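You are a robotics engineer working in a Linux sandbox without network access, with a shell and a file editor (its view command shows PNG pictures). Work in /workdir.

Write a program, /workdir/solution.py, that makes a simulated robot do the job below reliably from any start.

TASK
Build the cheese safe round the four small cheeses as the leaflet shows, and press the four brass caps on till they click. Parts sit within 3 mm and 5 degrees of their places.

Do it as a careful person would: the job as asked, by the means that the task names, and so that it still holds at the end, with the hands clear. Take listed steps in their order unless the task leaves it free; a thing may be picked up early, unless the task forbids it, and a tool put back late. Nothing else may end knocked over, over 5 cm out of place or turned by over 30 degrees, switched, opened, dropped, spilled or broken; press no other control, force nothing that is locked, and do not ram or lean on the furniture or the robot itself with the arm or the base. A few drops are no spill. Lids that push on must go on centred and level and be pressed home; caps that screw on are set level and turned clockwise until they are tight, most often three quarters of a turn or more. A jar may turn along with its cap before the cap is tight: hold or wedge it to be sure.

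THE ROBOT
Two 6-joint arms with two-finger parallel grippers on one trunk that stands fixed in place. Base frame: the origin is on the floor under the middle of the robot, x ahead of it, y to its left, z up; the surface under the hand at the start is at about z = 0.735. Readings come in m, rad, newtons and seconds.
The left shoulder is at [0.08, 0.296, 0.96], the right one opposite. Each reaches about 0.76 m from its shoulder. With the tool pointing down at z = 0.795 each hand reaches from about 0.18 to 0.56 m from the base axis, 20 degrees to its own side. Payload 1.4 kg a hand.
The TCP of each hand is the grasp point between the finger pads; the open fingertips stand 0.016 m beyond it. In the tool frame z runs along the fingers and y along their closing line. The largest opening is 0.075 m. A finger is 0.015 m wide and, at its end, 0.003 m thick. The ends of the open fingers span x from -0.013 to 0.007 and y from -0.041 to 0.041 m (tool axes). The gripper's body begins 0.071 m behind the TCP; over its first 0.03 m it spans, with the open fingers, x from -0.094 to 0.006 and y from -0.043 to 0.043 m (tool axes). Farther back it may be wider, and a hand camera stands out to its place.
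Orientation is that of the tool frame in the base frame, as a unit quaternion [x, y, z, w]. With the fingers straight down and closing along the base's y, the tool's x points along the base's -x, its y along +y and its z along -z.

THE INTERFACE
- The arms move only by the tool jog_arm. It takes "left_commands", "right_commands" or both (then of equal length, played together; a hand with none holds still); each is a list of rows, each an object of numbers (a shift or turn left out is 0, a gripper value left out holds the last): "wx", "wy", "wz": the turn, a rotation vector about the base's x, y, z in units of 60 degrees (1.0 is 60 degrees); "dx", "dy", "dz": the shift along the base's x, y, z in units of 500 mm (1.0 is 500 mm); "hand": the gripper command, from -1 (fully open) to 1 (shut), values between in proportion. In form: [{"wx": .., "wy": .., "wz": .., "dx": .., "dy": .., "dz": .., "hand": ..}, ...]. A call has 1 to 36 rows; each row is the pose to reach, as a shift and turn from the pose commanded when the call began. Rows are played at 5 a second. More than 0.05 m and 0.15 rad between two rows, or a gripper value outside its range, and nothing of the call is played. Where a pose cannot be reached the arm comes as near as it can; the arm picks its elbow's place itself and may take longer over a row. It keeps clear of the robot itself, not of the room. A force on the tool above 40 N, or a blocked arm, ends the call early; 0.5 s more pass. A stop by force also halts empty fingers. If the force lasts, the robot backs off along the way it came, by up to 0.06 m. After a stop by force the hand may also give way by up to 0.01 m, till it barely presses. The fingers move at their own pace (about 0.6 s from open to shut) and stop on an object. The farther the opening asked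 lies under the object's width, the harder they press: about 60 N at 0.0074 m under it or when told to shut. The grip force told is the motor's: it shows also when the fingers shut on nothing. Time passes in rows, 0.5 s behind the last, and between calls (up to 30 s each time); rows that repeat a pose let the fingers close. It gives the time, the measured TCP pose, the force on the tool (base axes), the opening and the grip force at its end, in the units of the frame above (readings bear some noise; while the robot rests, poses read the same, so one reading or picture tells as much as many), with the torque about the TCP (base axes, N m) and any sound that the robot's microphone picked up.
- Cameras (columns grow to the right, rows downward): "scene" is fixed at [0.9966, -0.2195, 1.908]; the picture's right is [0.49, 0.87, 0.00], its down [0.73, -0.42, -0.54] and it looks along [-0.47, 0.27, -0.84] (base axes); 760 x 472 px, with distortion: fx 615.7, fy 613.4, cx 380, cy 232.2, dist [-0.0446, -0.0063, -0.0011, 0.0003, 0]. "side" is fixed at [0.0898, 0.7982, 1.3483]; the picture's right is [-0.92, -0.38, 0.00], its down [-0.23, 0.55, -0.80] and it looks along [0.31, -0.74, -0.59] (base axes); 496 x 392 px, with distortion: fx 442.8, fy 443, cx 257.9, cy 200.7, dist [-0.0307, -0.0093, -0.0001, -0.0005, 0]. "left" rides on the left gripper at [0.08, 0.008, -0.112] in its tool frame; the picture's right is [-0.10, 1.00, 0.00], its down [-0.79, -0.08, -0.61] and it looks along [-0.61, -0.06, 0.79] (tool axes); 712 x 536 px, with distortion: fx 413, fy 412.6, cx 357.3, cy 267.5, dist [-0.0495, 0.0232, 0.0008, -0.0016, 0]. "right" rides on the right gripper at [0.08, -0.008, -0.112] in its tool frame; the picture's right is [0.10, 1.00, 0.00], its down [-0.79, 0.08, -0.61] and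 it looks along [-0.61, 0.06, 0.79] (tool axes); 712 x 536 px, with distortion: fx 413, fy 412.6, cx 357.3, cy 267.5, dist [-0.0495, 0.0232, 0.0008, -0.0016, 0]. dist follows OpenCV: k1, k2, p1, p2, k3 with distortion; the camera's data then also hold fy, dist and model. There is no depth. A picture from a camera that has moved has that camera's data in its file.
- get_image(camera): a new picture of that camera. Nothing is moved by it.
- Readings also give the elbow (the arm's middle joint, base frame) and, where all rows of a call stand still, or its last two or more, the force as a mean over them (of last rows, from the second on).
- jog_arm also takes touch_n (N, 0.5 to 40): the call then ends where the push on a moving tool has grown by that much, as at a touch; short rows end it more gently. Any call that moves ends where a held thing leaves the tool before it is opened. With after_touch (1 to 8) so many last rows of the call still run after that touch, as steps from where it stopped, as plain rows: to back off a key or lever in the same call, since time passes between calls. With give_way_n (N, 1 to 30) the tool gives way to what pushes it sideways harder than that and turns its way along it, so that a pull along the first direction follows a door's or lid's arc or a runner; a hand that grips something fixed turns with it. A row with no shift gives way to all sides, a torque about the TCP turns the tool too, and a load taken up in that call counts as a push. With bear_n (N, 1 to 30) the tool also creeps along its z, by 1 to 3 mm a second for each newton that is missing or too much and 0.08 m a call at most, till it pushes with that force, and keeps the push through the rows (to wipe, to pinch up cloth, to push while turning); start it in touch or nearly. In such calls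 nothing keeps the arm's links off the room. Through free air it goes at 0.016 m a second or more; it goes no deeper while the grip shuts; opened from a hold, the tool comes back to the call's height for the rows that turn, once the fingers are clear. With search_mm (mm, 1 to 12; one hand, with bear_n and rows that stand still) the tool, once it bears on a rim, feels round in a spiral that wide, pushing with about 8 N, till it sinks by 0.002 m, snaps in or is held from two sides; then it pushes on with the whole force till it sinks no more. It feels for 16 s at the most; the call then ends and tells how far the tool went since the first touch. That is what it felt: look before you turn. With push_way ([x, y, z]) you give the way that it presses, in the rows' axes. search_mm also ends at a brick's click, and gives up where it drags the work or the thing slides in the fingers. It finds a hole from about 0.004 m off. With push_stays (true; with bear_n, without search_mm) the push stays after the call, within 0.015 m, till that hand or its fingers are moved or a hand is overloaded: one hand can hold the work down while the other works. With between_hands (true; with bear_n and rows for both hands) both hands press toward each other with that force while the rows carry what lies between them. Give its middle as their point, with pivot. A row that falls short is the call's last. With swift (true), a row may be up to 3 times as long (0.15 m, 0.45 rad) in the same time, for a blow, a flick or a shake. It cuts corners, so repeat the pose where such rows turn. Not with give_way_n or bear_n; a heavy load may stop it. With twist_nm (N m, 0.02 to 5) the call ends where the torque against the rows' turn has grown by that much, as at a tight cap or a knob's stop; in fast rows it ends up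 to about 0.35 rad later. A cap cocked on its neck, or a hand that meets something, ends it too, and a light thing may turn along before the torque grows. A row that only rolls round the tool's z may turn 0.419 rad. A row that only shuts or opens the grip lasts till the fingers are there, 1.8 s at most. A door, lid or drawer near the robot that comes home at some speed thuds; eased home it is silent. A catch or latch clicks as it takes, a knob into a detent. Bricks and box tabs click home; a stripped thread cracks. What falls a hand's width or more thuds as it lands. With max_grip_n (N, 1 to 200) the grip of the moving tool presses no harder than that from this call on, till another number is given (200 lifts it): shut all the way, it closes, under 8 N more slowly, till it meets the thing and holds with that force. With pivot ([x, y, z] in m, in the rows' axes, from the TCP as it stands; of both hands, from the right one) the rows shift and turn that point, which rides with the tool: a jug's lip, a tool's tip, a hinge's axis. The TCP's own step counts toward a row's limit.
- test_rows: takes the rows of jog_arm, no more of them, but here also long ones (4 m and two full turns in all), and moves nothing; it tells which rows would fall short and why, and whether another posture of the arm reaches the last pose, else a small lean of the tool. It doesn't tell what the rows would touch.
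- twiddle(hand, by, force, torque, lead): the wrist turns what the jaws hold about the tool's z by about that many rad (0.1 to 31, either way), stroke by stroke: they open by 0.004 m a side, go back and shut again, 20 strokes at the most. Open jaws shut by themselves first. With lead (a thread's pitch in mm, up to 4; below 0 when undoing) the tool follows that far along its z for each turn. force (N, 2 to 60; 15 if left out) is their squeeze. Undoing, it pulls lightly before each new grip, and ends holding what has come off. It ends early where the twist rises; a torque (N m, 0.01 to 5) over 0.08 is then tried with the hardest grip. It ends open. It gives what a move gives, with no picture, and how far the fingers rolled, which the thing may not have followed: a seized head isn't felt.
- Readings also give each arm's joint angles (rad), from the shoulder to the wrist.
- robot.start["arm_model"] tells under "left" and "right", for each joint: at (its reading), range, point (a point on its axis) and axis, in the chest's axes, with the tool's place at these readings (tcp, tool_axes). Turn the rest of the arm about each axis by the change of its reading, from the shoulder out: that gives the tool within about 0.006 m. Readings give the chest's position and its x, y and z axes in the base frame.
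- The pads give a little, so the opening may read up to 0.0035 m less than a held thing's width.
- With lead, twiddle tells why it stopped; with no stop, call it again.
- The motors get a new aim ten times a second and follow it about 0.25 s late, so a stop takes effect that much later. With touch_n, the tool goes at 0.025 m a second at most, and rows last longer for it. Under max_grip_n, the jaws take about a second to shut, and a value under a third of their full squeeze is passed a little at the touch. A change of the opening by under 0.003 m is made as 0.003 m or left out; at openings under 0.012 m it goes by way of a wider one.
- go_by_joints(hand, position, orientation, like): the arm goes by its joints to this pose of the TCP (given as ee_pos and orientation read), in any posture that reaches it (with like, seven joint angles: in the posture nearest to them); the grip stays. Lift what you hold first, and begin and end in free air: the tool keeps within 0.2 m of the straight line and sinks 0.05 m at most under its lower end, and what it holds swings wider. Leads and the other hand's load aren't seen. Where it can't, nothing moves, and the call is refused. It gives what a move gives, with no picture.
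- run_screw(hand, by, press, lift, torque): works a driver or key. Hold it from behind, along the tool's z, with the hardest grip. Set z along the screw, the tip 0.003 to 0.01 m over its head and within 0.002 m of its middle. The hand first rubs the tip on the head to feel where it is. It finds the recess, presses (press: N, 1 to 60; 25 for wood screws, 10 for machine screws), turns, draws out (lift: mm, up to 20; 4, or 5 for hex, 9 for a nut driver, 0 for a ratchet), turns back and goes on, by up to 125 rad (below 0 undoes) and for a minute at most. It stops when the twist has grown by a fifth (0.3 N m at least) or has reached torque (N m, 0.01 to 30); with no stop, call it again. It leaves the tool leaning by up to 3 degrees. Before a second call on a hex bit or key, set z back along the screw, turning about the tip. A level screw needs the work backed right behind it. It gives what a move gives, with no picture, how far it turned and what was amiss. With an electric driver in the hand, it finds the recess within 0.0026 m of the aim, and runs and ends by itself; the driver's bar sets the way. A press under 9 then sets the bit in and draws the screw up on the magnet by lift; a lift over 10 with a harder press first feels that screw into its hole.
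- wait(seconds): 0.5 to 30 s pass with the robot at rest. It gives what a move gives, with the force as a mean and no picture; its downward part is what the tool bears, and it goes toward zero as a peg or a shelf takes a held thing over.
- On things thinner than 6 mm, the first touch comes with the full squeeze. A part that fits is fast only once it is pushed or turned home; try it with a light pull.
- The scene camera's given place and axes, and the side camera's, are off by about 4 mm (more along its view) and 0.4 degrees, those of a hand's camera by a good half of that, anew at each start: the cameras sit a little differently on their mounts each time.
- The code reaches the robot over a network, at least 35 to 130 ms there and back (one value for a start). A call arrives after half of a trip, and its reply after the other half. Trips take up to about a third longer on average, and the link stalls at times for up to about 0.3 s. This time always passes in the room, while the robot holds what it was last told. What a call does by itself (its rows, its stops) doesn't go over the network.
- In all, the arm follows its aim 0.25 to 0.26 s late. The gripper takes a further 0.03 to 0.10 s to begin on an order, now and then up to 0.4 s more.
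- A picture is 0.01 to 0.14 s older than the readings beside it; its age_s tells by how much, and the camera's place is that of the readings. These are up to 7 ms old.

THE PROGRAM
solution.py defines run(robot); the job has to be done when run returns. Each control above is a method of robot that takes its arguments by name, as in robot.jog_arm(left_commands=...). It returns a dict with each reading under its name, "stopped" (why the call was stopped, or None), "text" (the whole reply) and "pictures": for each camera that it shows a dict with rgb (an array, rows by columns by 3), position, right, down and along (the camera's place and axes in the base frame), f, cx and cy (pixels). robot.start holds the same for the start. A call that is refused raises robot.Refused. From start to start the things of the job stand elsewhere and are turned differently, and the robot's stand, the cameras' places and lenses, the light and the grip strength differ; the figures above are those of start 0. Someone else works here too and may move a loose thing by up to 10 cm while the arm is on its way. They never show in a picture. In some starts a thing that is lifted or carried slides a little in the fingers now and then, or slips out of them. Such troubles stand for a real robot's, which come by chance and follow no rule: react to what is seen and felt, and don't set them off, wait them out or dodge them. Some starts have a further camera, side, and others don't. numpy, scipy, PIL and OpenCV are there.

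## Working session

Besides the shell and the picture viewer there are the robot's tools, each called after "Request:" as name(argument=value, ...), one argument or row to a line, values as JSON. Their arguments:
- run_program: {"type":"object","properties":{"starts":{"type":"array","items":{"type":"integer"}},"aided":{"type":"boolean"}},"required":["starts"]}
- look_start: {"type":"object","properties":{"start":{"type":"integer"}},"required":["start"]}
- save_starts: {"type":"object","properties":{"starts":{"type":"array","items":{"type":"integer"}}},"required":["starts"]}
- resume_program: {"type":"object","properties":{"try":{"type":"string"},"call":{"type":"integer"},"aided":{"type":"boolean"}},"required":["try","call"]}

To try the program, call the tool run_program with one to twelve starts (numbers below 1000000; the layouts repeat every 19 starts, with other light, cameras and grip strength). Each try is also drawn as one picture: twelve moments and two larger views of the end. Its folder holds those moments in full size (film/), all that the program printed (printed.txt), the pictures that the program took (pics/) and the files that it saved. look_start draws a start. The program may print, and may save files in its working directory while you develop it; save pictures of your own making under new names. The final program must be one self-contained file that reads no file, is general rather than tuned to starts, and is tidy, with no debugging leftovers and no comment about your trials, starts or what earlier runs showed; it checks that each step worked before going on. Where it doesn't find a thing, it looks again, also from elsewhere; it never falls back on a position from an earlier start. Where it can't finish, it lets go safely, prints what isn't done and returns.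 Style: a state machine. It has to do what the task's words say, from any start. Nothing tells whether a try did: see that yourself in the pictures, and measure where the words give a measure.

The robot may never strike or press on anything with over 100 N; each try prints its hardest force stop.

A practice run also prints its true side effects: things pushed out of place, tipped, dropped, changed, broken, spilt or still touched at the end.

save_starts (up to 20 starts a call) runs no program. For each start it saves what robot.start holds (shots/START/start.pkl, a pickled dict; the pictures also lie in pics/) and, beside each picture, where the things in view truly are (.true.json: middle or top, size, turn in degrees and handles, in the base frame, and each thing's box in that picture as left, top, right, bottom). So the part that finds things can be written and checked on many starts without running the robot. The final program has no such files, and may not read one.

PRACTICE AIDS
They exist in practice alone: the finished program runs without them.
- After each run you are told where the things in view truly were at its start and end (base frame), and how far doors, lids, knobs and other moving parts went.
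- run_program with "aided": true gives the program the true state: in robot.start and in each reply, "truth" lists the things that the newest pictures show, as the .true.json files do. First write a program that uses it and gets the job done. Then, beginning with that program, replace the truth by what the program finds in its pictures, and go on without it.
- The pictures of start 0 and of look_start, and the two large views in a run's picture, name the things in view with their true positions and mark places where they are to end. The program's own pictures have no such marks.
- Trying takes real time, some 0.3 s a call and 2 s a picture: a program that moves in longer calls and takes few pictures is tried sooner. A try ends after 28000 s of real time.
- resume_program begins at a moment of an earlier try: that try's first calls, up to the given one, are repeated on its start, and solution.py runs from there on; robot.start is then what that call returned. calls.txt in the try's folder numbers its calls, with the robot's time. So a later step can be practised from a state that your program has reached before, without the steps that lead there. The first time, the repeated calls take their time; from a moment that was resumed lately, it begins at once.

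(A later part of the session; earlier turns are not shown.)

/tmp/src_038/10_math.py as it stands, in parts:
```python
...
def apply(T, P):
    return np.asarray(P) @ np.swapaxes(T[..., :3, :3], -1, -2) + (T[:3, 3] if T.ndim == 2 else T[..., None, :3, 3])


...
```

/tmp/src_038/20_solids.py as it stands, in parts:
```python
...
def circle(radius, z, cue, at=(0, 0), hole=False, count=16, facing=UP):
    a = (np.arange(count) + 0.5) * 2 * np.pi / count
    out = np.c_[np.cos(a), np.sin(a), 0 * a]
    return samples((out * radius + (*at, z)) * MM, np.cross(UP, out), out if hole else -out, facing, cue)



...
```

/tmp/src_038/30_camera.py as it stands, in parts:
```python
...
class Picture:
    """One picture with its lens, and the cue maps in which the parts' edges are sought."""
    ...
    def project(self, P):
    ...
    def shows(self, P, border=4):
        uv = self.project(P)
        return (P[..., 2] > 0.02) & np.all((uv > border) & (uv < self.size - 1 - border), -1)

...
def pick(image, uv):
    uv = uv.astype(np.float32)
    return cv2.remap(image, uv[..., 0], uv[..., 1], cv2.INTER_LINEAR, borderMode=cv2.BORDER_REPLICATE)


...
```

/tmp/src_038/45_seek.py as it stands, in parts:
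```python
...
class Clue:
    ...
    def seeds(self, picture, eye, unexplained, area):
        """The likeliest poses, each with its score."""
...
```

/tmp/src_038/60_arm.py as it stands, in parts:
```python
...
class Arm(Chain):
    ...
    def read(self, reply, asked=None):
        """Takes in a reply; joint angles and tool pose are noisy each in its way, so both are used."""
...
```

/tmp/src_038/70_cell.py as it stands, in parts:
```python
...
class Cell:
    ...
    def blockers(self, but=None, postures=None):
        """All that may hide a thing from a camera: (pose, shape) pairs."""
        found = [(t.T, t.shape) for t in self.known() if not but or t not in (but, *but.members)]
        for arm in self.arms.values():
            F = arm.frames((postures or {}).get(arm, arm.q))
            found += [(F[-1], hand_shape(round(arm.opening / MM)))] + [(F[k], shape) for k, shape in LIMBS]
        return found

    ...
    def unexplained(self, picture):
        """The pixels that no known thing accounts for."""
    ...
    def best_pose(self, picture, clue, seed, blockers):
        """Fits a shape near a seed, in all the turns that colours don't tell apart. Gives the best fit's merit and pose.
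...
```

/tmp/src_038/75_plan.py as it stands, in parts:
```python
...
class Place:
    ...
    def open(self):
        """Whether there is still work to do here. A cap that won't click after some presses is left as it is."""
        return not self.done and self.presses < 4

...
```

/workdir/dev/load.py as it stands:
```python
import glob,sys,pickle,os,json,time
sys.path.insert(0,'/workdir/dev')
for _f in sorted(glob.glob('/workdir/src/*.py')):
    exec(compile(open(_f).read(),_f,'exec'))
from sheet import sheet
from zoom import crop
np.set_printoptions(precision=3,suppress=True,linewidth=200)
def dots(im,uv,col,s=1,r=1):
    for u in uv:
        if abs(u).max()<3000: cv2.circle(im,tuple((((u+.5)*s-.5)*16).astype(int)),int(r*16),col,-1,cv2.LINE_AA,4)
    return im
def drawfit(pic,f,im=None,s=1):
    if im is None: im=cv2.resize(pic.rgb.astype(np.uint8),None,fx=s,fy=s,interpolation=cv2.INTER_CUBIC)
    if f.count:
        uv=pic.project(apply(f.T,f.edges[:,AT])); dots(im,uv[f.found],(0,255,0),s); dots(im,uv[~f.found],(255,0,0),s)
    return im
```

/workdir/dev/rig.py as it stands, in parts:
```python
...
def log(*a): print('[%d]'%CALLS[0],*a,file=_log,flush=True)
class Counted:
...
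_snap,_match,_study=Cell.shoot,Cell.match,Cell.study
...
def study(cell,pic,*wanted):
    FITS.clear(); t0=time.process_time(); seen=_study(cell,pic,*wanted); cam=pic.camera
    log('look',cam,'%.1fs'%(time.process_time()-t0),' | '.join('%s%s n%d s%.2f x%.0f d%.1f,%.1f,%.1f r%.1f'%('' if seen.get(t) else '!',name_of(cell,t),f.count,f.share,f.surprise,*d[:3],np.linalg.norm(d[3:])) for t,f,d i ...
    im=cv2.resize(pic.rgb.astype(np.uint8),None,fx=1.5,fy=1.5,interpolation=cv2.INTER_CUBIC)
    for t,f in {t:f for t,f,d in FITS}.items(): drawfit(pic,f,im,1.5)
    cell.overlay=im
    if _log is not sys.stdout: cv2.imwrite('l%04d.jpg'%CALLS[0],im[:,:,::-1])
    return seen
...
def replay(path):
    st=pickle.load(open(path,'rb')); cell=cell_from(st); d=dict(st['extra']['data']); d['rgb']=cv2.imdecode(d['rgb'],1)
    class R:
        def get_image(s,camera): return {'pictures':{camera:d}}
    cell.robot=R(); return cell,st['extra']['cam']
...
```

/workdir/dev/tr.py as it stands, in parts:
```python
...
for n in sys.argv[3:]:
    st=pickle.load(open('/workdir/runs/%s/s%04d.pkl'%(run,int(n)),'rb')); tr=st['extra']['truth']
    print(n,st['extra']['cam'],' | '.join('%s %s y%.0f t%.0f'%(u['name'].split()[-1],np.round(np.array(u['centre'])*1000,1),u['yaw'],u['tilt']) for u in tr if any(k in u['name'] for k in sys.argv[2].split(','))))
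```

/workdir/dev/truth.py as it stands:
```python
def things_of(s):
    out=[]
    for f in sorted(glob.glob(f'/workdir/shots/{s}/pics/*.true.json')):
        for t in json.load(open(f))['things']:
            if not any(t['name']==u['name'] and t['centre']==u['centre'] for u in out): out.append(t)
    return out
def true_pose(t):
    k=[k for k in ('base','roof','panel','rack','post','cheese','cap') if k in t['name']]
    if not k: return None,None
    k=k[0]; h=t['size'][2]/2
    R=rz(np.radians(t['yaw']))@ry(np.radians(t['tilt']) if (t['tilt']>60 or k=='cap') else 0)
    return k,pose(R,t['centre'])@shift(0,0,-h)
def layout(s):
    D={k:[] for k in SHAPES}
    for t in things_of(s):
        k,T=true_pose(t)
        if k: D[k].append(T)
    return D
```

```bash
cd /workdir; cat src/30_camera.py src/40_fit.py; sed -n 1,201p src/50_belief.py
```

```text
# ---------------------------------------------------------------- pictures

class Picture:
    """One picture with its lens, and the cue maps in which the parts' edges are sought."""

    def __init__(self, camera, data):
        self.camera = camera
        self.rgb = np.asarray(data["rgb"], np.float32)
        self.focal = np.array([data["f"], data.get("fy", data["f"])])
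        self.centre = np.array([data["cx"], data["cy"]]) - 0.5
        self.dist = np.asarray(data.get("dist", np.zeros(5)), float)
        self.size = np.array(self.rgb.shape[1::-1])
        u, _, v = np.linalg.svd(np.array([data["right"], data["down"], data["along"]]).T)
        self.given = pose(u @ v, data["position"])
        self.maps = {}

    def project(self, P):
        xy = P[..., :2] / np.maximum(P[..., 2:], 1e-3)
        x, y = xy[..., 0], xy[..., 1]
        k1, k2, p1, p2 = self.dist[:4]
        r = np.minimum(x * x + y * y, 1.6)
        gain = 1 + r * (k1 + k2 * r)
        bent = np.stack([x * gain + 2 * p1 * x * y + p2 * (r + 2 * x * x),
                         y * gain + 2 * p2 * x * y + p1 * (r + 2 * y * y)], -1)
        return bent * self.focal + self.centre

    def rays(self, uv):
        K = np.array([[self.focal[0], 0, self.centre[0]], [0, self.focal[1], self.centre[1]], [0, 0, 1]])
        xy = cv2.undistortPoints(np.asarray(uv, float).reshape(-1, 1, 2), K, self.dist).reshape(-1, 2)
        return np.c_[xy, np.ones(len(xy))]

    def shows(self, P, border=4):
        uv = self.project(P)
        return (P[..., 2] > 0.02) & np.all((uv > border) & (uv < self.size - 1 - border), -1)

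    def cues(self, blur):
        """Maps in which a part stands out by about one from what is round it."""
        if blur not in self.maps:
            if blur == 0:
                r, g, b = cv2.split(np.log(cv2.GaussianBlur(self.rgb, (0, 0), 0.7) + 12))
                light, green, brass = (r + g + b) / 3, (g - r) / 0.3, (0.3 * r + 0.7 * g - b) / 0.35
                self.maps[0] = np.stack([b / 0.45, green, light / 0.25, brass, -light / 0.5, light / 0.2, green, brass])
            else:
                self.maps[blur] = np.stack([cv2.GaussianBlur(m, (0, 0), blur) for m in self.cues(0)])
        return self.maps[blur]

    def tints(self):
        """Maps, from 0 to 1, of how well each pixel has the kit's colours."""
        def above(x, width):
            return np.clip(0.5 + x / width, 0, 1)

        def blurred(image, width):
            return cv2.GaussianBlur(image, (0, 0), width)

        r, g, b = cv2.split(np.log(blurred(self.rgb, 0.7) + 12))
        red, yellow, light = r - g, g - b, (r + g + b) / 3
        grain = blurred(np.abs(light - blurred(light, 2)), 2.5)
        return np.stack([above(0.17 - red, 0.1) * above(red + 0.1, 0.08) * above(0.33 - yellow, 0.14) * above(light - 4.85, 0.5),
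                         above(-0.1 - red, 0.1) * above(yellow + 0.03, 0.1),
                         above(yellow - 0.72, 0.3) * above(0.58 - red, 0.2),
                         above(4.4 - light, 0.5) * above(red - 0.15, 0.2),
                         above(grain - 0.06, 0.08) * blurred(above(yellow - 0.25, 0.2) * above(0.35 - red, 0.1), 2)])


def pick(image, uv):
    uv = uv.astype(np.float32)
    return cv2.remap(image, uv[..., 0], uv[..., 1], cv2.INTER_LINEAR, borderMode=cv2.BORDER_REPLICATE)


def contrast(maps, cue, inside, outside):
    """How well the cue maps step down from the inside points to the outside ones; edges run along axis 1."""
    step = np.zeros(inside.shape[:2], np.float32)
    for c in np.unique(cue):
        own = cue == c
        d = pick(maps[c], inside[:, own]) - pick(maps[c], outside[:, own])
        if c == SHINY:
            d = np.maximum(d, 0.6 * (pick(maps[LIGHT], inside[:, own]) - pick(maps[LIGHT], outside[:, own])))
        step[:, own] = np.abs(d) * 0.7 if c == ANY else d
    return np.clip(step, -0.4, 1)


# ---------------------------------------------------------------- fitting a shape to a picture

class Outline:
    """Edge samples of a shape at a pose T in the camera's axes, as they fall in the picture."""

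    def __init__(self, picture, edges, T):
        self.edges, self.cue = edges, edges[:, CUE].astype(int)
        P = apply(T, edges[:, AT])
        self.uv = picture.project(P)
        along = unit(picture.project(P + 1e-4 * edges[:, ALONG] @ T[:3, :3].T) - self.uv)
        normal = np.c_[-along[:, 1], along[:, 0]]
        inward = picture.project(P + 1e-4 * edges[:, INWARD] @ T[:3, :3].T) - self.uv
        self.normal = normal * np.where((normal * inward).sum(1) < 0, -1, 1)[:, None]
        n = self.normal * picture.focal / P[:, 2:]
        pull = np.c_[n, -(n * P[:, :2]).sum(1) / P[:, 2]] @ T[:3, :3]
        self.slope = np.c_[pull, np.cross(edges[:, AT], pull)]      # pixels along the normal per change of pose

    def weigh(self, root):
        """For a doubt of root times its transpose: how each sample moves with it, and how much each should count.
        The few samples that alone fix some direction count for more."""
        slope = self.slope @ root
        say = (slope @ np.linalg.inv(slope.T @ slope + np.eye(6) * len(slope) * 0.05) * slope).sum(1) + 1e-9
        return slope, 0.4 / len(say) + 0.6 * say / say.sum()


def search_pose(picture, edges, T, root, rng):
    """Coarse to fine random search for the pose, among those that the doubt allows, whose edges show best."""
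    edges = edges[::max(1, len(edges) // 130)]
    outline = Outline(picture, edges, T)
    slope, weight = outline.weigh(root)
    gram = slope.T @ (slope * weight[:, None])
    reach = np.sqrt(np.trace(gram))
    if reach < 1.2:
        return T
    levels = [w for w in (12, 8, 5, 3, 2, 1.5) if w <= max(1.5, 0.6 * reach)]
    z = np.vstack([np.zeros((1, 6)), rng.normal(size=(int(np.clip(120 * reach, 300, 1800)), 6)) * 1.25])
    for width in levels + [1.5]:
        d = z @ root.T
        R = T[:3, :3] @ Rotation.from_rotvec(d[:, 3:]).as_matrix()
        P = edges[:, AT] @ R.transpose(0, 2, 1) + apply(T, d[:, :3])[:, None]
        uv = picture.project(P.astype(np.float32))
        step = contrast(picture.cues(width / 2 if width > 2 else 0), outline.cue,
                        uv + outline.normal * width, uv - outline.normal * width)
        step[np.any((uv < 1) | (uv > picture.size - 2), -1)] = 0.15
        order = np.argsort(0.006 * (z ** 2).sum(1) - step @ weight)
        best = z[order[:24]]
        jitter = np.linalg.cholesky(np.linalg.inv(gram * (3.0 / width) ** 2 + np.eye(6) * 3))
        z = np.vstack([best, np.repeat(best, 18, 0) + rng.normal(size=(24 * 18, 6)) @ jitter.T])
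    return T @ step_pose(root @ best[0])


def find_edges(picture, outline, reach):
    """For each sample: the distance to the likeliest edge along its normal, and how clear that edge is."""
    s = np.arange(-np.ceil(reach) - 2, np.ceil(reach) + 2.1, 0.5)
    path = outline.uv + s[:, None, None] * outline.normal
    beside = np.c_[-outline.normal[:, 1], outline.normal[:, 0]]
    colour = sum(pick(picture.rgb, path + beside * k) for k in (-1.0, 0.0, 1.0)) / 3
    change = np.linalg.norm(colour[3:] + colour[2:-1] - colour[1:-2] - colour[:-3], axis=2) / 2
    middle, s = (path[1:-2] + path[2:-1]) / 2, (s[1:-2] + s[2:-1]) / 2
    clear = contrast(picture.cues(0), outline.cue, middle + 1.5 * outline.normal, middle - 1.5 * outline.normal)
    clear = np.maximum(clear, np.minimum(change / 25, 0.7 * (outline.cue == ANY) + 0.45 * (outline.cue >= GLOSSY)))
    peak = np.zeros(change.shape, bool)
    peak[1:-1] = (change[1:-1] >= change[2:]) & (change[1:-1] > change[:-2]) & (change[1:-1] > 3)
    merit = peak * clear * np.sqrt(np.minimum(change, 30)) * np.exp(-(s[:, None] / reach) ** 2)
    k, i = np.clip(merit.argmax(0), 1, len(s) - 2), np.arange(len(outline.uv))
    a, b, c = change[k - 1, i], change[k, i], change[k + 1, i]
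    offset = s[k] + 0.5 * np.clip(0.5 * (a - c) / np.minimum(a - 2 * b + c, -1e-6), -1, 1)
    return offset, np.where(merit[k, i] > 0, np.clip((clear[k, i] - 0.1) / 0.5, 0, 1), 0)


class Fit:
    """What a picture tells of a pose: information and evidence about its change from the expected one."""

    def __init__(self, picture, visible, expected, cov, rng, rough=0.0):
        self.T, self.share, self.count, self.surprise = expected, 0.0, 0, 0.0
        edges = visible(expected)
        if len(edges) < 8:
            return
        root = np.linalg.cholesky(cov + np.eye(6) * 1e-14)
        T = search_pose(picture, edges, expected, root, rng)
        prior, glare = np.linalg.inv(cov + np.eye(6) * 1e-14), 0.0
        blur = np.hypot(1, rough * picture.focal[0] / np.linalg.norm(T[:3, 3]))
        for turn, reach in enumerate(np.array([2, 1, 0.5, 0]) + 1.5 * blur):
            if turn < 2:
                edges = visible(T)
                if len(edges) < 8:
                    return
            outline = Outline(picture, edges, T)
            offset, clear = find_edges(picture, outline, reach)
            now = pose_step(inv(expected) @ T)
            wanted = offset + outline.slope @ now
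            for _ in range(4):
                weight = clear / (1 + ((wanted - outline.slope @ now - glare) / (0.4 * reach)) ** 2) ** 2
                weight /= (0.35 * blur) ** 2 * (3 + weight.sum() / 25)       # neighbouring samples share their errors
                common = weight / (weight.sum() + (0.3 * blur) ** -2)        # all edges may show a little too far out or in
                pull = (outline.slope - common @ outline.slope) * weight[:, None]
                self.information, self.evidence = pull.T @ outline.slope, pull.T @ wanted
                now = np.linalg.solve(prior + self.information, self.evidence)
                glare = common @ (wanted - outline.slope @ now)
            T = expected @ step_pose(now)
        self.T, self.edges = T, edges
        self.miss, self.glare = wanted - outline.slope @ now - glare, glare
        self.found = (clear > 0.3) & (np.abs(self.miss) < blur)
        self.count, self.share = len(edges), self.found @ outline.weigh(root)[1]
        self.surprise, self.misfit = now @ prior @ now, np.where(self.found, np.abs(self.miss) / blur, 1).mean()



# ---------------------------------------------------------------- where things are, and how surely

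class Belief:
    """One Kalman filter over the arms' errors, the cameras' errors and the poses of all things."""

    def __init__(self):
        self.cov, self.nodes = np.zeros((0, 0)), []

    def add(self, node, cov):
        node.block = slice(len(self.cov), len(self.cov) + len(cov))
        self.cov = np.pad(self.cov, (0, len(cov)))
        self.cov[node.block, node.block] = cov
        self.nodes.append(node)

    def relative(self, origin, node):
        """A node's pose in the axes of another (None for the room's), and how that varies with the state."""
        T, J = node.locate()
        if origin is None:
            return T, J
        A, K = origin.locate()
        T = inv(A) @ T
        return T, J - adjoint(inv(T)) @ K

    def doubt(self, origin, node):
        J = self.relative(origin, node)[1]
        return J @ self.cov @ J.T

    def learn(self, origin, node, information, evidence):
        """Takes in a measurement of a node's pose, given as a change from what relative() tells."""
        T, J = self.relative(origin, node)
        shared = self.cov @ J.T
        prior = J @ shared
        mix = np.linalg.inv(np.eye(6) + information @ prior)
        wanted = T @ step_pose(prior @ mix @ evidence)
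        self.correct(shared @ mix @ evidence)
        rest = pose_step(inv(self.relative(origin, node)[0]) @ wanted)
        self.correct(shared @ mix @ information @ rest)
        self.cov -= shared @ mix @ information @ shared.T
        self.cov = (self.cov + self.cov.T) / 2

    def correct(self, change):
        for node in self.nodes:
            node.correct(change[node.block])

    def rewrite(self, block, J, noise):
        """Replaces some states by J times the old state, plus noise."""
        rows = J @ self.cov
        own = rows @ J.T + noise
        self.cov[block], self.cov[:, block] = rows, rows.T
        self.cov[block, block] = own


class Frame:
    """A pose that rides on a parent, or stands in the room."""

    def __init__(self, belief, T, cov, parent=None):
        self.belief, self.local, self.parent = belief, T, parent
        belief.add(self, cov)

    @property
    def T(self):
        return self.local if self.parent is None else self.parent.T @ self.local

    def locate(self):
        T, J = (np.eye(4), np.zeros((6, len(self.belief.cov)))) if self.parent is None else self.parent.locate()
        J = adjoint(inv(self.local)) @ J
        J[:, self.block] += np.eye(6)
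        return T @ self.local, J

    def correct(self, change):
        self.local = self.local @ step_pose(change)

    def loosen(self, cov):
        self.belief.cov[self.block, self.block] += cov

    def reset(self, T, cov, parent=None):
        self.local, self.parent = T, parent
        self.belief.rewrite(self.block, np.zeros((6, len(self.belief.cov))), cov)

    def hand_to(self, parent):
        """From now on it rides on another parent."""
        self.local, J = self.belief.relative(parent, self)
        self.parent = parent
        self.belief.rewrite(self.block, J, 0)


# ---------------------------------------------------------------- an arm's chain
# Joints: swing, shoulder, elbow, wrist pitch, wrist yaw and roll, all zero with the arm straight up.

UPPER_ARM, FOREARM, WRIST, BEND = 0.264, 0.25225, 0.074, 0.2402
WRIST_TO_TCP = shift(0.044, 0, 0.16635)
JOINT_AXES = (2, 1, 1, 1, 0, 2)
LOWEST = np.array([-2.5, -1.5359, 0.0349, -1.5359, -1.5359, -2.0595])
HIGHEST = np.array([2.5, 2.0595, 3.0543, 1.5359, 1.5359, 2.0595])
WEIGHTS = ((1, 0.13, 1.2), (2, 0.12, 1.0), (3, 0.04, 0.45), (4, 0.03, 0.4), (5, 0.08, 0.6))   # link, reach, kg


class Chain:
    """An arm's links: as its motors report them, and as they truly lie, which is learnt from pictures."""

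    LINKS, SAG, PLAY, SLOP = slice(0, 36), slice(36, 40), 40, slice(41, 47)
    SLOP_SIZE = np.array([0.1, 0.07, 0.08, 0.12, 0.1, 0.1]) * DEG

    def __init__(self, belief, side, q):
        self.belief, self.q, self.slack = belief, q, 0.0
        self.root = np.array([0.06, 0.3 if side == "left" else -0.3, 0.96])
        self.drawn = [shift(*self.root), shift(0.02, 0, 0), pose(ry(-BEND), (0, 0, UPPER_ARM)),
                      pose(ry(BEND), (0, 0, FOREARM)), shift(0, 0, WRIST), np.eye(4)]
        self.errors = np.zeros(47)
        self.errors[self.SAG], self.errors[self.PLAY] = np.array([0.03, 0.03, 0.4, 0.4]) * DEG, 0.15 * DEG
        links = np.repeat([(7 * MM, 0.7 * DEG)] + [(0.7 * MM, 0.08 * DEG)] * 5, 3, 1)
        links[np.arange(6), 3 + np.array(JOINT_AXES)] = np.array([1.5, 1.5, 1.5, 2.5, 2.5, 3]) * DEG
        belief.add(self, np.diag(np.r_[links.ravel(), np.array([0.06, 0.08, 0.25, 0.3, 0.05]) * DEG, self.SLOP_SIZE] ** 2))
        self.correct(0)

    def correct(self, change):
        self.errors += change
        self.built = [D @ step_pose(e) for D, e in zip(self.drawn, self.errors[self.LINKS].reshape(6, 6))]

    @staticmethod
    def unfold(links, q):
        frames = [np.eye(4)]
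        for j, link in enumerate(links):
            frames.append(frames[-1] @ link @ pose(turn_about(JOINT_AXES[j], q[..., j])))
        return frames[1:] + [frames[-1] @ WRIST_TO_TCP]

    def reported(self, q):
        """The tool's pose as the robot reads and takes it."""
        return self.unfold(self.drawn, q)[-1]

    def strain(self, q):
        """The torques that the arm's weight puts on shoulder, elbow and wrist."""
        F = self.unfold(self.drawn, q)
        moments = [(k, kg * 9.81, F[k][..., :3, 3] + reach * F[k][..., :3, 2]) for k, reach, kg in WEIGHTS]
        return np.stack([sum(w * (np.cross(UP, p - F[j][..., :3, 3]) * F[j][..., :3, JOINT_AXES[j]]).sum(-1)
                             for k, w, p in moments if k >= j) for j in range(1, 5)], -1)

    def frames(self, q):
        """Where the links and, last, the tool truly lie at these joint readings."""
        true = q + self.errors[self.SLOP]
        true[..., 0] += self.slack * self.errors[self.PLAY]
        true[..., 1:5] += self.errors[self.SAG] * self.strain(q)
        return self.unfold(self.built, true)

    @property
    def T(self):
        return self.frames(self.q)[-1]

    def locate(self):
        F = self.frames(self.q)
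        back, own = inv(F[-1]), np.zeros((6, len(self.errors)))
        for j in range(6):
            own[:, 6 * j:6 * j + 6] = adjoint(back @ (F[j - 1] if j else np.eye(4)) @ self.built[j])
        joints = own[:, np.arange(6) * 6 + 3 + JOINT_AXES]
        own[:, self.SAG], own[:, self.PLAY], own[:, self.SLOP] = joints[:, 1:5] * self.strain(self.q), joints[:, 0] * self.slack, joints
        J = np.zeros((6, len(self.belief.cov)))
        J[:, self.block] = own
        return F[-1], J

    def advance(self, q, asked=None):
        """The joints now read q, after being asked along some postures. What was learnt about their slop fades.
        The swing joint has play: the arm trails its motor, from -1 to 1 times that play."""
        asked = q[None] if asked is None else asked
        way = np.maximum(np.abs(asked - self.q).max(0) - 0.3 * DEG, np.abs(q - self.q))
        keep = np.exp(-(way + 0.3 * way.max()) / (np.array([1, 12, 12, 12, 12, 5]) * DEG))
        block = slice(self.block.start + self.SLOP.start, self.block.stop)
        J = np.zeros((6, len(self.belief.cov)))
        J[:, block] = np.diag(keep)
        self.belief.rewrite(block, J, np.diag(self.SLOP_SIZE ** 2 * (1 - keep ** 2)))
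        self.errors[self.SLOP] *= keep
        friction, swing = min(abs(asked[-1, 0] - q[0]), 0.4 * DEG), self.q[0]
        for aim, lag in [(a, friction + 0.02 * DEG) for a in asked[:, 0]] + [(q[0], 0.08 * DEG)]:
            step = np.clip(swing, aim - lag, aim + lag) - swing
            swing, self.slack = swing + step, np.clip(self.slack - step / max(self.errors[self.PLAY], 0.05 * DEG), -1, 1)
        self.q = q

    def joints_for_reported(self, T):
        """Joint readings for reported tool poses; out of reach, those of the stretched arm."""
        W = (T @ inv(WRIST_TO_TCP))[..., :3, 3] - self.root
        swing = heading(W)
        M = rz(-swing) @ T[..., :3, :3]
        yaw, pitch = -np.arcsin(np.clip(M[..., 1, 2], -1, 1)), np.arctan2(M[..., 0, 2], M[..., 2, 2]) % (2 * np.pi)
        N = rx(-yaw) @ ry(-pitch) @ M
        out, up = np.hypot(W[..., 0], W[..., 1]) - 0.02 - WRIST * np.sin(pitch), W[..., 2] - WRIST * np.cos(pitch)
        fold = np.arccos(np.clip((out ** 2 + up ** 2 - UPPER_ARM ** 2 - FOREARM ** 2) / (2 * UPPER_ARM * FOREARM), -1, 1))
        shoulder = np.arctan2(out, up) - np.arctan2(FOREARM * np.sin(fold), UPPER_ARM + FOREARM * np.cos(fold))
        return np.stack([swing, shoulder, fold + BEND, pitch - shoulder - fold - BEND, yaw, heading(N[..., 0])], -1)

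    def joints_for(self, T, rounds=4):
        """Joint readings that truly bring the tool to T, and how many rad are to spare (below 0: out of reach)."""
        q = self.joints_for_reported(T)
        for _ in range(rounds):
            q = self.joints_for_reported(T @ inv(self.frames(q)[-1]) @ self.reported(q))
        return q, self.spare(q)

    @staticmethod
    def spare(q):
        limits = np.minimum(q - LOWEST, HIGHEST - q).min(-1)
        return np.minimum(np.minimum(limits, q[..., 2] - BEND - 0.15), 1.35 - np.abs(q[..., 4]))
```

```bash
cd /workdir; cat dev/rig.py; cat dev/batch.py; cat dev/ed.py; cat dev/show.py; grep -n "found cap" runs/038_start75/log.txt | head -40
```

```text
# development rig: loads the sources, adds logging, state files and truth helpers
exec(open('/workdir/dev/load.py').read()); exec(open('/workdir/dev/truth.py').read())
import copy
U=np.array([1e3]*3+[1/DEG]*3)
np.set_printoptions(precision=2,suppress=True,linewidth=220)
_log=open('log.txt','w') if '/runs/' in os.getcwd() or not os.getcwd().endswith('workdir') else sys.stdout
CALLS=[0]
def log(*a): print('[%d]'%CALLS[0],*a,file=_log,flush=True)
class Counted:
    def __init__(s,r,n=0): s.r=r; s.start=r.start; s.Refused=r.Refused; CALLS[0]=n; s.last=r.start
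    def __getattr__(s,k):
        f=getattr(s.r,k)
        def g(**kw):
            out=f(**kw); CALLS[0]+=1; s.last=out; return out
        return g
def add_thing(cell,k,T,cov):
    th=next(t for t in cell.things if t.kind==k and not t.known); th.reset(T,cov); th.known=th.sure=True; cell.chart(); return th
def seed_from_truth(cell):
    for t in cell.robot.start['truth']:
        k,T=true_pose(t)
        if k:
            tilt=0.05 if k in('base','roof','rack') else 1.0 if t['tilt']==0 else 12
            A=adjoint(shift(0,0,.013*(k=='cheese')))
            add_thing(cell,k,T,A@spread(np.array([.5,.5,.3]),np.array([tilt,tilt,.01 if k in('cheese','cap') else .5]))@A.T)
ALLSHAPES=[v for k,v in SHAPES.items() if k!='bare cap']+[c.shape for v in CLUES.values() for c in v]
def state_of(cell):
    nodes=cell.belief.nodes; S=[]
    for n in nodes:
        d={k:(('node',nodes.index(v)) if any(v is m for m in nodes) else v) for k,v in n.__dict__.items() if k not in('belief','cell','shape','reply','members','whole')}
        if hasattr(n,'members'): d['members']=[nodes.index(m) for m in n.members]
        if hasattr(n,'shape'): d['shape']=ALLSHAPES.index(n.shape)
        S.append((type(n).__name__,d))
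    return dict(cov=cell.belief.cov,nodes=S,cameras={k:nodes.index(v) for k,v in cell.cameras.items()},things=[nodes.index(t) for t in cell.things],call=CALLS[0],more={k:v for k,v in cell.__dict__.items() if k in('dropped','unseen','last_loss','snaps','ground')})
def cell_from(st,robot=None):
    cell=Cell.__new__(Cell); cell.robot=robot; cell.belief=B=Belief(); cell.rng=np.random.default_rng(0); B.cov=st['cov'].copy()
    B.nodes=[globals()[c].__new__(globals()[c]) for c,d in st['nodes']]
    for n,(c,d) in zip(B.nodes,st['nodes']):
        n.belief=B
        for k,v in d.items(): setattr(n,k,B.nodes[v[1]] if isinstance(v,tuple) and len(v)==2 and isinstance(v[0],str) and v[0]=='node' else v.copy() if isinstance(v,np.ndarray) else v)
        if c=='Arm': n.cell=cell
        if c=='Thing': n.handy=d.get('handy',False); n.shape=ALLSHAPES[n.shape]
    for n in B.nodes:
        if isinstance(n,Thing): n.glances=getattr(n,'glances',0); M=[B.nodes[i] for i in getattr(n,'members',[])]; n.members=[]; n.whole=None; M and n.carry(M)
        if isinstance(n,Arm) and not hasattr(n,'sent'): n.sent=n.aim
    cell.last_loss=PATCHES.mean(0); cell.snaps=0; cell.dropped=[]; cell.ground=0.16+3*np.maximum(CHART[...,0]-.6,0)
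    cell.arms={n.side:n for n in B.nodes if isinstance(n,Arm)}; cell.left,cell.right=cell.arms['left'],cell.arms['right']
    cell.cameras={k:B.nodes[i] for k,i in st['cameras'].items()}; cell.things=[B.nodes[i] for i in st['things']]
    cell.__dict__.update(copy.deepcopy(st['more'])); cell.imagined=[]; cell.chart(); lenses(cell)
    return cell
def save(cell,name,**extra): pickle.dump(dict(state_of(cell),extra=extra),open(name,'wb'))
def name_of(cell,t): return '%s%d'%(t.kind,[u for u in cell.things if u.kind==t.kind].index(t))
_snap,_match,_study=Cell.shoot,Cell.match,Cell.study
FITS=[]
def snap(cell,cam):
    reply=cell.call('get_image',camera=cam); data=reply['pictures'][cam]; cell.pic=Picture(cam,data); cell.truth=reply.get('truth')
    if _log is not sys.stdout: save(cell,'s%04d.pkl'%CALLS[0],cam=cam,truth=cell.truth,data={k:(cv2.imencode('.png',v)[1] if k=='rgb' else v) for k,v in data.items()})
    return cell.pic
def match(cell,pic,t,more=0):
    f=_match(cell,pic,t,more); FITS.append((t,f,pose_step(inv(cell.belief.relative(cell.cameras[pic.camera],t)[0])@f.T)*U)); return f
def study(cell,pic,*wanted):
    FITS.clear(); t0=time.process_time(); seen=_study(cell,pic,*wanted); cam=pic.camera
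    log('look',cam,'%.1fs'%(time.process_time()-t0),' | '.join('%s%s n%d s%.2f x%.0f d%.1f,%.1f,%.1f r%.1f'%('' if seen.get(t) else '!',name_of(cell,t),f.count,f.share,f.surprise,*d[:3],np.linalg.norm(d[3:])) for t,f,d in FITS))
    im=cv2.resize(pic.rgb.astype(np.uint8),None,fx=1.5,fy=1.5,interpolation=cv2.INTER_CUBIC)
    for t,f in {t:f for t,f,d in FITS}.items(): drawfit(pic,f,im,1.5)
    cell.overlay=im
    if _log is not sys.stdout: cv2.imwrite('l%04d.jpg'%CALLS[0],im[:,:,::-1])
    return seen
Cell.shoot=Cell.snap=snap; Cell.match,Cell.study=match,study
def replay(path):
    st=pickle.load(open(path,'rb')); cell=cell_from(st); d=dict(st['extra']['data']); d['rgb']=cv2.imdecode(d['rgb'],1)
    class R:
        def get_image(s,camera): return {'pictures':{camera:d}}
    cell.robot=R(); return cell,st['extra']['cam']
def resume(robot,path):
    st=pickle.load(open(glob.glob('/workdir/runs/'+path)[0],'rb')); return cell_from(st,Counted(robot,st['call'])),st['extra']
note=log
def lenses(cell):
    st=pickle.load(open('/workdir/shots/0/start.pkl','rb')); cell.lenses={k:Picture(k,v) for k,v in st['pictures'].items()}
def save_builder(b,state):
    cell=b.cell; ix=lambda t: None if t is None else cell.things.index(t); P=sum(b.steps,[]) if b.steps else []
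    d={k:v for k,v in b.__dict__.items() if k not in('cell','steps','move','arm','thing','how','glances','resume')}
    H=lambda h:[k for k in HANDLING if HANDLING[k] is h][0]
    m=None if not b.move else {k:(v.side if k=='arm' else ix(v) if k=='thing' else H(v) if k=='how' else (P.index(v) if v in P else ('slot',ix(v.carrier.thing),v.local) if isinstance(v,Slot) else v and v.poses) if k=='place' else v) for k,v in b.move.__dict__.items()}
    save(cell,'b%04d.pkl'%CALLS[0],state=state.__name__,placed=[ix(p.thing) for p in P],done=[p.done for p in P],presses=[p.presses for p in P],resume=b.resume.__name__,now=(b.arm and b.arm.side,ix(b.thing),b.how and H(b.how)),move=m,rest=d)
def load_builder(robot,path):
    cell,ex=resume(robot,path); b=Builder(cell); b.__dict__.update(ex['rest']); b.steps=places(cell.known('base')[0]) if ex['placed'] else []; P=sum(b.steps or [],[])
    for p,i in zip(P,ex['placed']): p.thing=None if i is None else cell.things[i]
    for p,d in zip(P,ex.get('done',[])): p.done=d
    for p,d in zip(P,ex.get('presses',[])): p.presses=d
    if 'done' not in ex:
        for p in P:
            if p.thing: p.fill(p.thing,min(p.seats(),key=lambda T:apart(T,p.thing.T)[1]))
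    b.resume=getattr(b,ex.get('resume','choose'))
    if ex['move']:
        b.move=m=Move.__new__(Move); m.__dict__.update(ex['move']); m.arm=b.arm=cell.arms[m.arm]; m.thing=b.thing=cell.things[m.thing]
        m.place=P[m.place] if isinstance(m.place,int) else None if m.place is None else Slot(cell.things[m.place[1]],m.place[2]) if isinstance(m.place,tuple) else Station(m.place); m.how=b.how=HANDLING[m.how]
    if ex.get('now') and ex['now'][0]: b.arm,b.thing,b.how=cell.arms[ex['now'][0]],cell.things[ex['now'][1]],HANDLING[ex['now'][2]]
    return b,getattr(b,ex['state'])
def describe(b):
    m=b.move; a=["move",b.thing.kind,b.arm.side,round(m.cost,1),b.thing.T[:3,3],type(m.place).__name__,"tilt",round(lean(b.thing.T@m.grip@pose(DOWN))/DEG)]
    return a+([round(lean(b.seat()@m.hold@pose(DOWN))/DEG),b.seat()[:3,3],m.grip[:3,3]/MM,m.short] if m.place else ['STROKE',m.way*1e3,'bank',np.arcsin((b.thing.T@m.grip)[2,1])/DEG])
def true_error(b):
    "error of the estimated part against its carrier, in the seat's axes (aided runs)"
    tr=getattr(b.cell,'truth',None); t=b.thing; base=b.cell.known('base')[0]
    if not tr: return ''
    B=[u for u in tr if 'base' in u['name']]; M=[u for u in tr if t.kind in u['name']]
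    if not B or not M: return ''
    Bt=true_pose(B[0])[1]; Bt=min(Bt@about_z(4),key=lambda T:apart(T,base.T)[1]); E=Bt@inv(base.T)@t.T; u=min(M,key=lambda u:np.linalg.norm(u['centre']-E[:3,3]))
    d=(apply(E,(0,0,u['size'][2]/2))-u['centre'])@(Bt@inv(base.T)@b.seat())[:3,:3]/MM
    if np.linalg.norm(d)>40: return ''
    return 'ERR %.1f %.1f %.1f yaw %.1f tilt %.1f/%.1f'%(*d,wrap(heading(E[:3,0])-u['yaw']*DEG,np.pi/2)/DEG*(t.kind not in('cheese','cap')),lean(E)/DEG,u['tilt'])
def drive(b,state,stop=lambda b,s:False,most=8,steps=MOST_STEPS):
    for _ in range(steps):
        save_builder(b,state); log('==',state.__name__)
        if stop(b,state): return
        try: state=state()
        except Trouble as e:
            log('TROUBLE',e); print('T',CALLS[0],str(e)[:60]); b.mishaps+=1; b.retries+=1; state=b.recover
        b.weary=b.mishaps>=most
        if state is None or b.weary and not (b.arm and b.arm.held) or b.mishaps>most+8: break
    log('== end'); b.finish()
def compare(cell,n):
    D=layout(n%19); out=[]; B=cell.known('base')
    for k,c in KIT.items():
        K=cell.known(k)
        if len(K)<c: out.append('MISS %s x%d'%(k,c-len(K)))
        out+=['UNSURE '+k for t in K if not t.sure]
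        for T in D.get(k,[]):
            if not K: continue
            m=SHAPES[k].middle; t=min(K,key=lambda t:np.linalg.norm(apply(t.T,m)-apply(T,m))); d=apply(t.T,m)-apply(T,m)
            if B: d-=(B[0].T[:3,3]-D['base'][0][:3,3])*[1,1,0]
            e=np.linalg.norm(d)*1000
            a=np.degrees(np.arccos(np.clip(t.T[:3,2]@T[:3,2],-1,1))) if k=='cap' else abs(lean(t.T)/DEG-[u['tilt'] for u in things_of(n%19) if 'cheese' in u['name'] and np.linalg.norm(u['centre']-apply(T,m))<.005][0]) if k=='cheese' else abs(wrap(heading(t.T[:3,0])-heading(T[:3,0]),np.pi if k in('rack','panel') else np.pi/2))/DEG
            if e>5 or a>(8 if k in('cap','cheese') else 2): out.append('%s e%.0f a%.0f'%(k,e,a))
    return out
def which(cell):
    B=cell.known('base')[0].T[:2,3]; R=cell.known('roof')[0].T[:2,3]
    return min(range(19),key=lambda n:np.linalg.norm(layout(n)['base'][0][:2,3]-B)+np.linalg.norm(layout(n)['roof'][0][:2,3]-R))
_call=Cell.call
def spy(cell,control,**kw):
    r=_call(cell,control,**kw); cell.last_truth=r.get('truth')
    if r.get('heard'): log('HEARD',r['heard'])
    return r
Cell.call=spy
exec(open('/workdir/dev/rig.py').read())
def run(robot):
    t0=time.process_time(); cell=Cell(Counted(robot)); b=Builder(cell); drive(b,b.begin,most=14); print(CALLS[0],'calls',round(time.process_time()-t0),'s cpu')
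def sub(p,*pairs):
    p='/workdir/src/'+p if '/' not in p else p
    s=open(p).read()
    for a,b in pairs:
        assert s.count(a)==1,(p,a,s.count(a)); s=s.replace(a,b)
    open(p,'w').write(s)
def block(p,a,b,new):
    p='/workdir/src/'+p if '/' not in p else p
    s=open(p).read(); i=s.index(a); j=len(s) if b is None else s.index(b,i+1); open(p,'w').write(s[:i]+new+s[j:])
import sys,glob,cv2,numpy as np
# show.py RUN n n n ... : sheet of look overlays
d=sorted(glob.glob('/workdir/runs/%s*'%sys.argv[1]),key=lambda s:(s.endswith(sys.argv[1]),s))[-1]; ims=[]
for n in sys.argv[2:]:
    im=cv2.imread('%s/l%04d.jpg'%(d,int(n))); im=cv2.resize(im,(800,602),interpolation=cv2.INTER_AREA); cv2.putText(im,n,(5,20),0,.7,(0,255,255),2); ims.append(im)
c=1 if len(ims)==1 else 2 if len(ims)<5 else 3
while len(ims)%c: ims.append(ims[0]*0)
S=np.vstack([np.hstack(ims[i:i+c]) for i in range(0,len(ims),c)]); s=min(1,1500/S.shape[1])
cv2.imwrite('/workdir/v/a.png',cv2.resize(S,None,fx=s,fy=s,interpolation=cv2.INTER_AREA))
13:[0]   found cap [ 0.64 -0.04  0.75] 1.38
14:[0]   found cap [ 0.62 -0.25  0.74] 1.38
15:[0]   found cap [ 0.32 -0.11  0.74] 1.27
16:[0]   found cap [0.49 0.47 0.74] 0.97
29:[0]   found cap [ 0.32 -0.12  0.74] 1.36
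38:[10]   found cap [ 0.31 -0.12  0.74] 1.18
45:[14]   found cap [ 0.61 -0.25  0.74] 1.42
46:[14]   found cap [ 0.64 -0.04  0.74] 1.27
50:[16]   found cap [ 0.32 -0.12  0.74] 1.15
62:[26]   found cap [0.31 0.48 0.74] 0.96
66:[28]   found cap [0.4  0.5  0.75] 0.94
70:[30]   found cap [0.42 0.54 0.74] 1.15
74:[32]   found cap [0.44 0.43 0.74] 0.95
78:[34]   found cap [0.5  0.47 0.74] 1.15
732:[566]   found cap [ 0.62 -0.25  0.74] 1.47
782:[607]   found cap [0.52 0.44 0.74] 0.9
789:[611]   found cap [0.52 0.45 0.74] 1.04
803:[620]   found cap [0.5  0.44 0.75] 0.92
807:[622]   found cap [0.5  0.47 0.74] 1.07
813:[626]   found cap [0.71 0.44 0.74] 1.02
817:[628]   found cap [0.74 0.45 0.74] 0.98
829:[638]   found cap [0.77 0.49 0.74] 0.93
837:[644]   found cap [0.48 0.49 0.74] 1.15
843:[648]   found cap [0.47 0.46 0.74] 0.99
849:[652]   found cap [0.72 0.44 0.74] 1.01
857:[658]   found cap [0.67 0.46 0.74] 0.93
861:[660]   found cap [0.73 0.45 0.75] 0.99
869:[666]   found cap [0.79 0.48 0.74] 0.92
873:[668]   found cap [0.67 0.45 0.74] 0.89
877:[670]   found cap [0.73 0.44 0.74] 1.07
883:[674]   found cap [0.75 0.44 0.74] 0.82
891:[680]   found cap [0.73 0.44 0.74] 1.12
910:[697]   found cap [0.64 0.46 0.74] 0.88
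914:[699]   found cap [0.72 0.45 0.74] 1.27
918:[701]   found cap [0.76 0.44 0.74] 0.99
922:[703]   found cap [0.62 0.45 0.74] 0.86
936:[715]   found cap [0.29 0.46 0.74] 1.13
940:[717]   found cap [0.24 0.45 0.74] 1.3
944:[719]   found cap [0.23 0.47 0.74] 1.25
948:[721]   found cap [0.22 0.48 0.74] 1.17
```

```bash
cd /workdir; cat dev/truth.py | head -50; ls runs | tail -40; python3 dev/show.py 038_start75 28 34 699 717
```

```text
def things_of(s):
    out=[]
    for f in sorted(glob.glob(f'/workdir/shots/{s}/pics/*.true.json')):
        for t in json.load(open(f))['things']:
            if not any(t['name']==u['name'] and t['centre']==u['centre'] for u in out): out.append(t)
    return out
def true_pose(t):
    k=[k for k in ('base','roof','panel','rack','post','cheese','cap') if k in t['name']]
    if not k: return None,None
    k=k[0]; h=t['size'][2]/2
    R=rz(np.radians(t['yaw']))@ry(np.radians(t['tilt']) if (t['tilt']>60 or k=='cap') else 0)
    return k,pose(R,t['centre'])@shift(0,0,-h)
def layout(s):
    D={k:[] for k in SHAPES}
    for t in things_of(s):
        k,T=true_pose(t)
        if k: D[k].append(T)
    return D
026_start25
026_start26
026_start27
026_start28
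026_start30
026_start32
026_start34
026_start35
026_start36
027_start26
028_start36
029_start27
030_start28
031_start27
032_start28
033_start27
034_start27
035_start38
035_start39
035_start40
035_start41
035_start45
035_start46
035_start47
035_start48
035_start50
035_start52
035_start55
035_start56
036_start45
037_start45
038_start59
038_start60
038_start64
038_start65
038_start66
038_start69
038_start71
038_start74
038_start75
```

View /workdir/v/a.png

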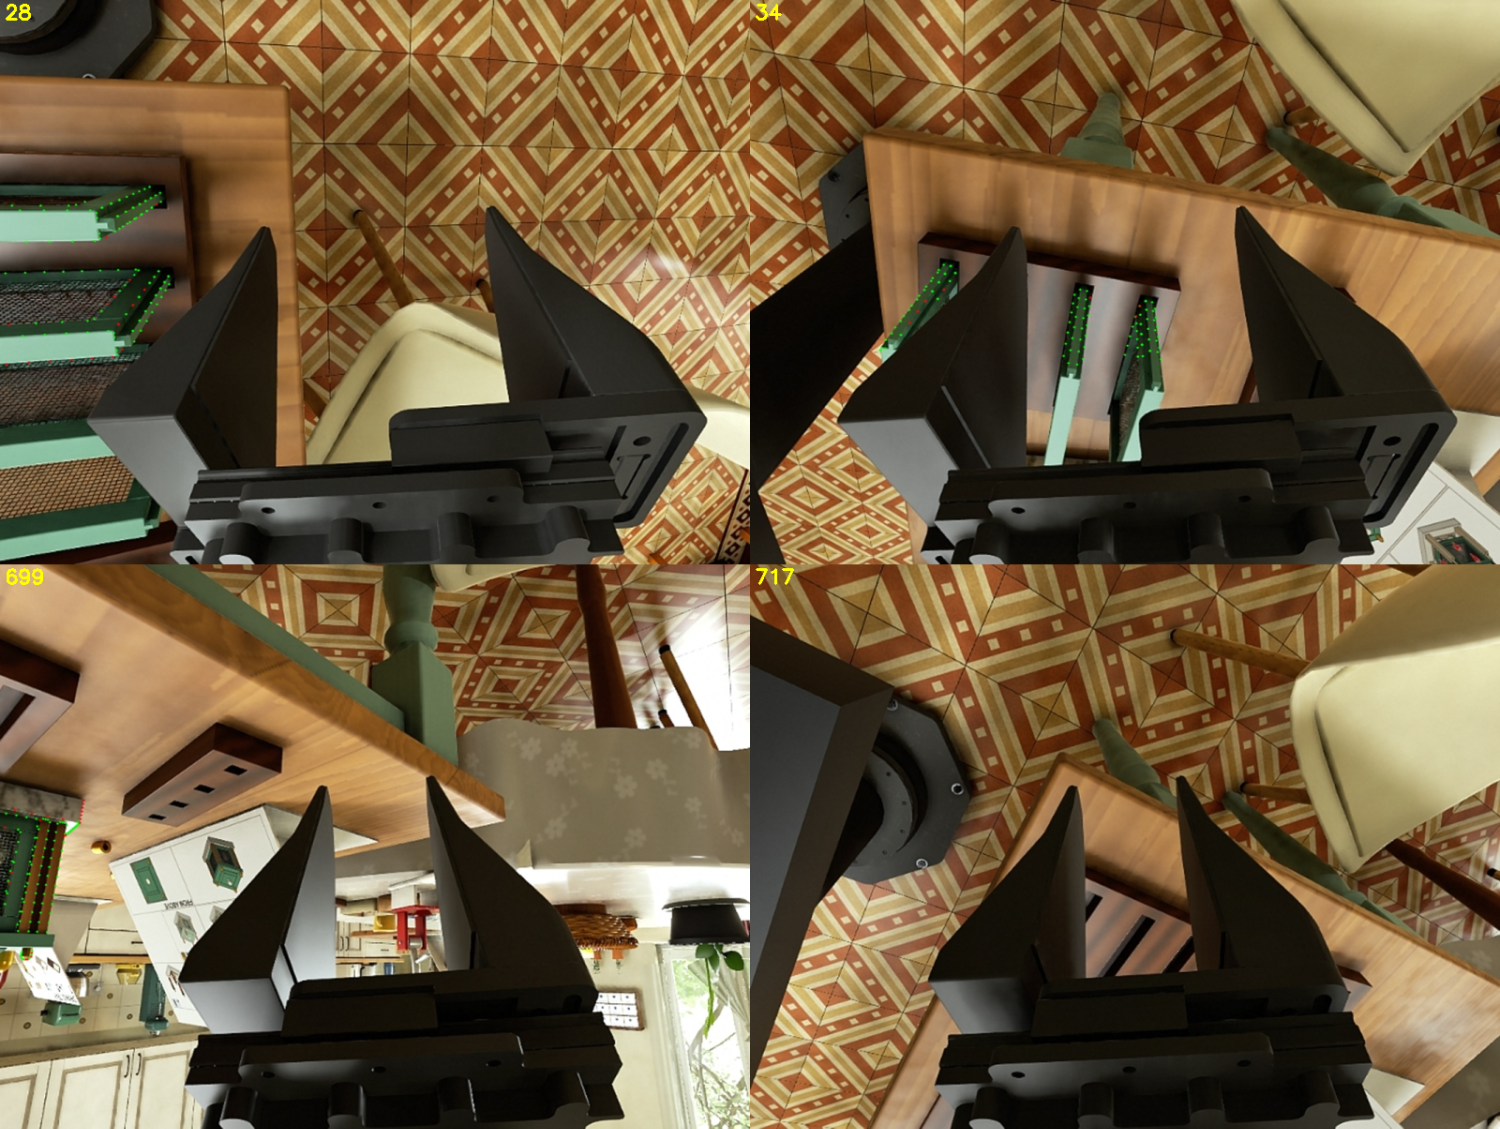

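```bash
cd /workdir; cat > dev/capfeat.py <<'EOF'
exec(open('/workdir/dev/rig.py').read())
import re
out=[]
def feats(pic,eye,T,unexpl):
    mid=apply(T,SHAPES['bare cap'].middle)
    ring=np.vstack([circle(r,0,ANY,count=24)[:,AT] for r in (18,23,28,34,40)])+(mid[0],mid[1],TABLE)
    P=apply(inv(eye),ring); ok=pic.shows(P); uv=pic.project(P)
    un=pick(unexpl.astype(np.float32),uv[None])[0]>0.99
    L=np.log(cv2.GaussianBlur(pic.rgb,(0,0),1.0)+12)
    C=pick(L,uv[None])[0]
    scale=pic.focal[0]/np.linalg.norm(mid-eye[:3,3])/1000
    return dict(C=C,ok=ok&un,scale=scale)
for run in sys.argv[2:]:
    n=int(run.split('start')[1]); caps=[apply(T,SHAPES['cap'].middle) for T in layout(n%19)['cap']]
    L=open('runs/%s/log.txt'%run).read().split('\n')
    calls=sorted({int(l[1:l.index(']')]) for l in L if 'found cap' in l}|{int(os.path.basename(f)[1:5]) for f in sorted(glob.glob('runs/%s/s0*.pkl'%run))[:14]})
    for c in calls[:60]:
        f='runs/%s/s%04d.pkl'%(run,c)
        if not os.path.exists(f): continue
        cell,cam=replay(f); pic=Picture(cam,cell.robot.get_image(cam)['pictures'][cam])
        for t in cell.things:
            if t.kind=='cap' and not t.home: t.known=False
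        cell.study(pic) if 0 else _study(cell,pic)
        eye,un,bl=cell.cameras[cam].T,cell.unexplained(pic),cell.blockers()
        for clue in CLUES['cap']:
            for score,seed in clue.seeds(pic,eye,un,TABLE_TOP)[:5]:
                merit,T=cell.best_pose(pic,clue,seed,bl)
                if merit>0.55 and merit+.5*score>clue.worth:
                    m=apply(T,clue.shape.middle); d=min(np.linalg.norm((m-q)[:2]) for q in caps)
                    out.append(dict(run=run,c=c,cam=cam,m=m,d=d,merit=merit,score=score,**feats(pic,eye,T,un)))
pickle.dump(out,open('/tmp/capfeat_%s.pkl'%sys.argv[1],'wb'))
EOF
cat /tmp/cmp.txt
```

```text
old 12 runs  cpu/look 0.20
  cheese n107 xy mean 0.80 p50 0.64 p90 1.14 p97 1.54 max 10.9 >2mm 1 | z p90 1.3 | yaw p90 0.0
  post   n 36 xy mean 0.79 p50 0.66 p90 1.38 p97 1.66 max 2.1 >2mm 1 | z p90 1.6 | yaw p90 1.5
  panel  n291 xy mean 1.88 p50 1.30 p90 3.80 p97 6.18 max 11.9 >2mm 93 | z p90 1.7 | yaw p90 0.9
  roof   n 20 xy mean 0.98 p50 0.96 p90 1.49 p97 1.84 max 2.2 >2mm 1 | z p90 2.1 | yaw p90 0.3
  cap    n 18 xy mean 0.79 p50 0.76 p90 1.18 p97 1.30 max 1.3 >2mm 0 | z p90 1.1 | yaw p90 0.0
b 12 runs  cpu/look 0.18
  cheese n107 xy mean 0.66 p50 0.61 p90 1.08 p97 1.32 max 1.6 >2mm 0 | z p90 1.1 | yaw p90 0.0
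  post   n 36 xy mean 0.78 p50 0.74 p90 1.14 p97 1.34 max 2.2 >2mm 1 | z p90 1.6 | yaw p90 1.6
  panel  n291 xy mean 1.20 p50 0.91 p90 2.02 p97 3.78 max 14.6 >2mm 31 | z p90 1.0 | yaw p90 0.7
  roof   n 20 xy mean 0.65 p50 0.66 p90 1.00 p97 1.05 max 1.1 >2mm 0 | z p90 1.8 | yaw p90 0.4
  cap    n 18 xy mean 0.71 p50 0.59 p90 1.21 p97 1.41 max 1.5 >2mm 0 | z p90 1.1 | yaw p90 0.0
```

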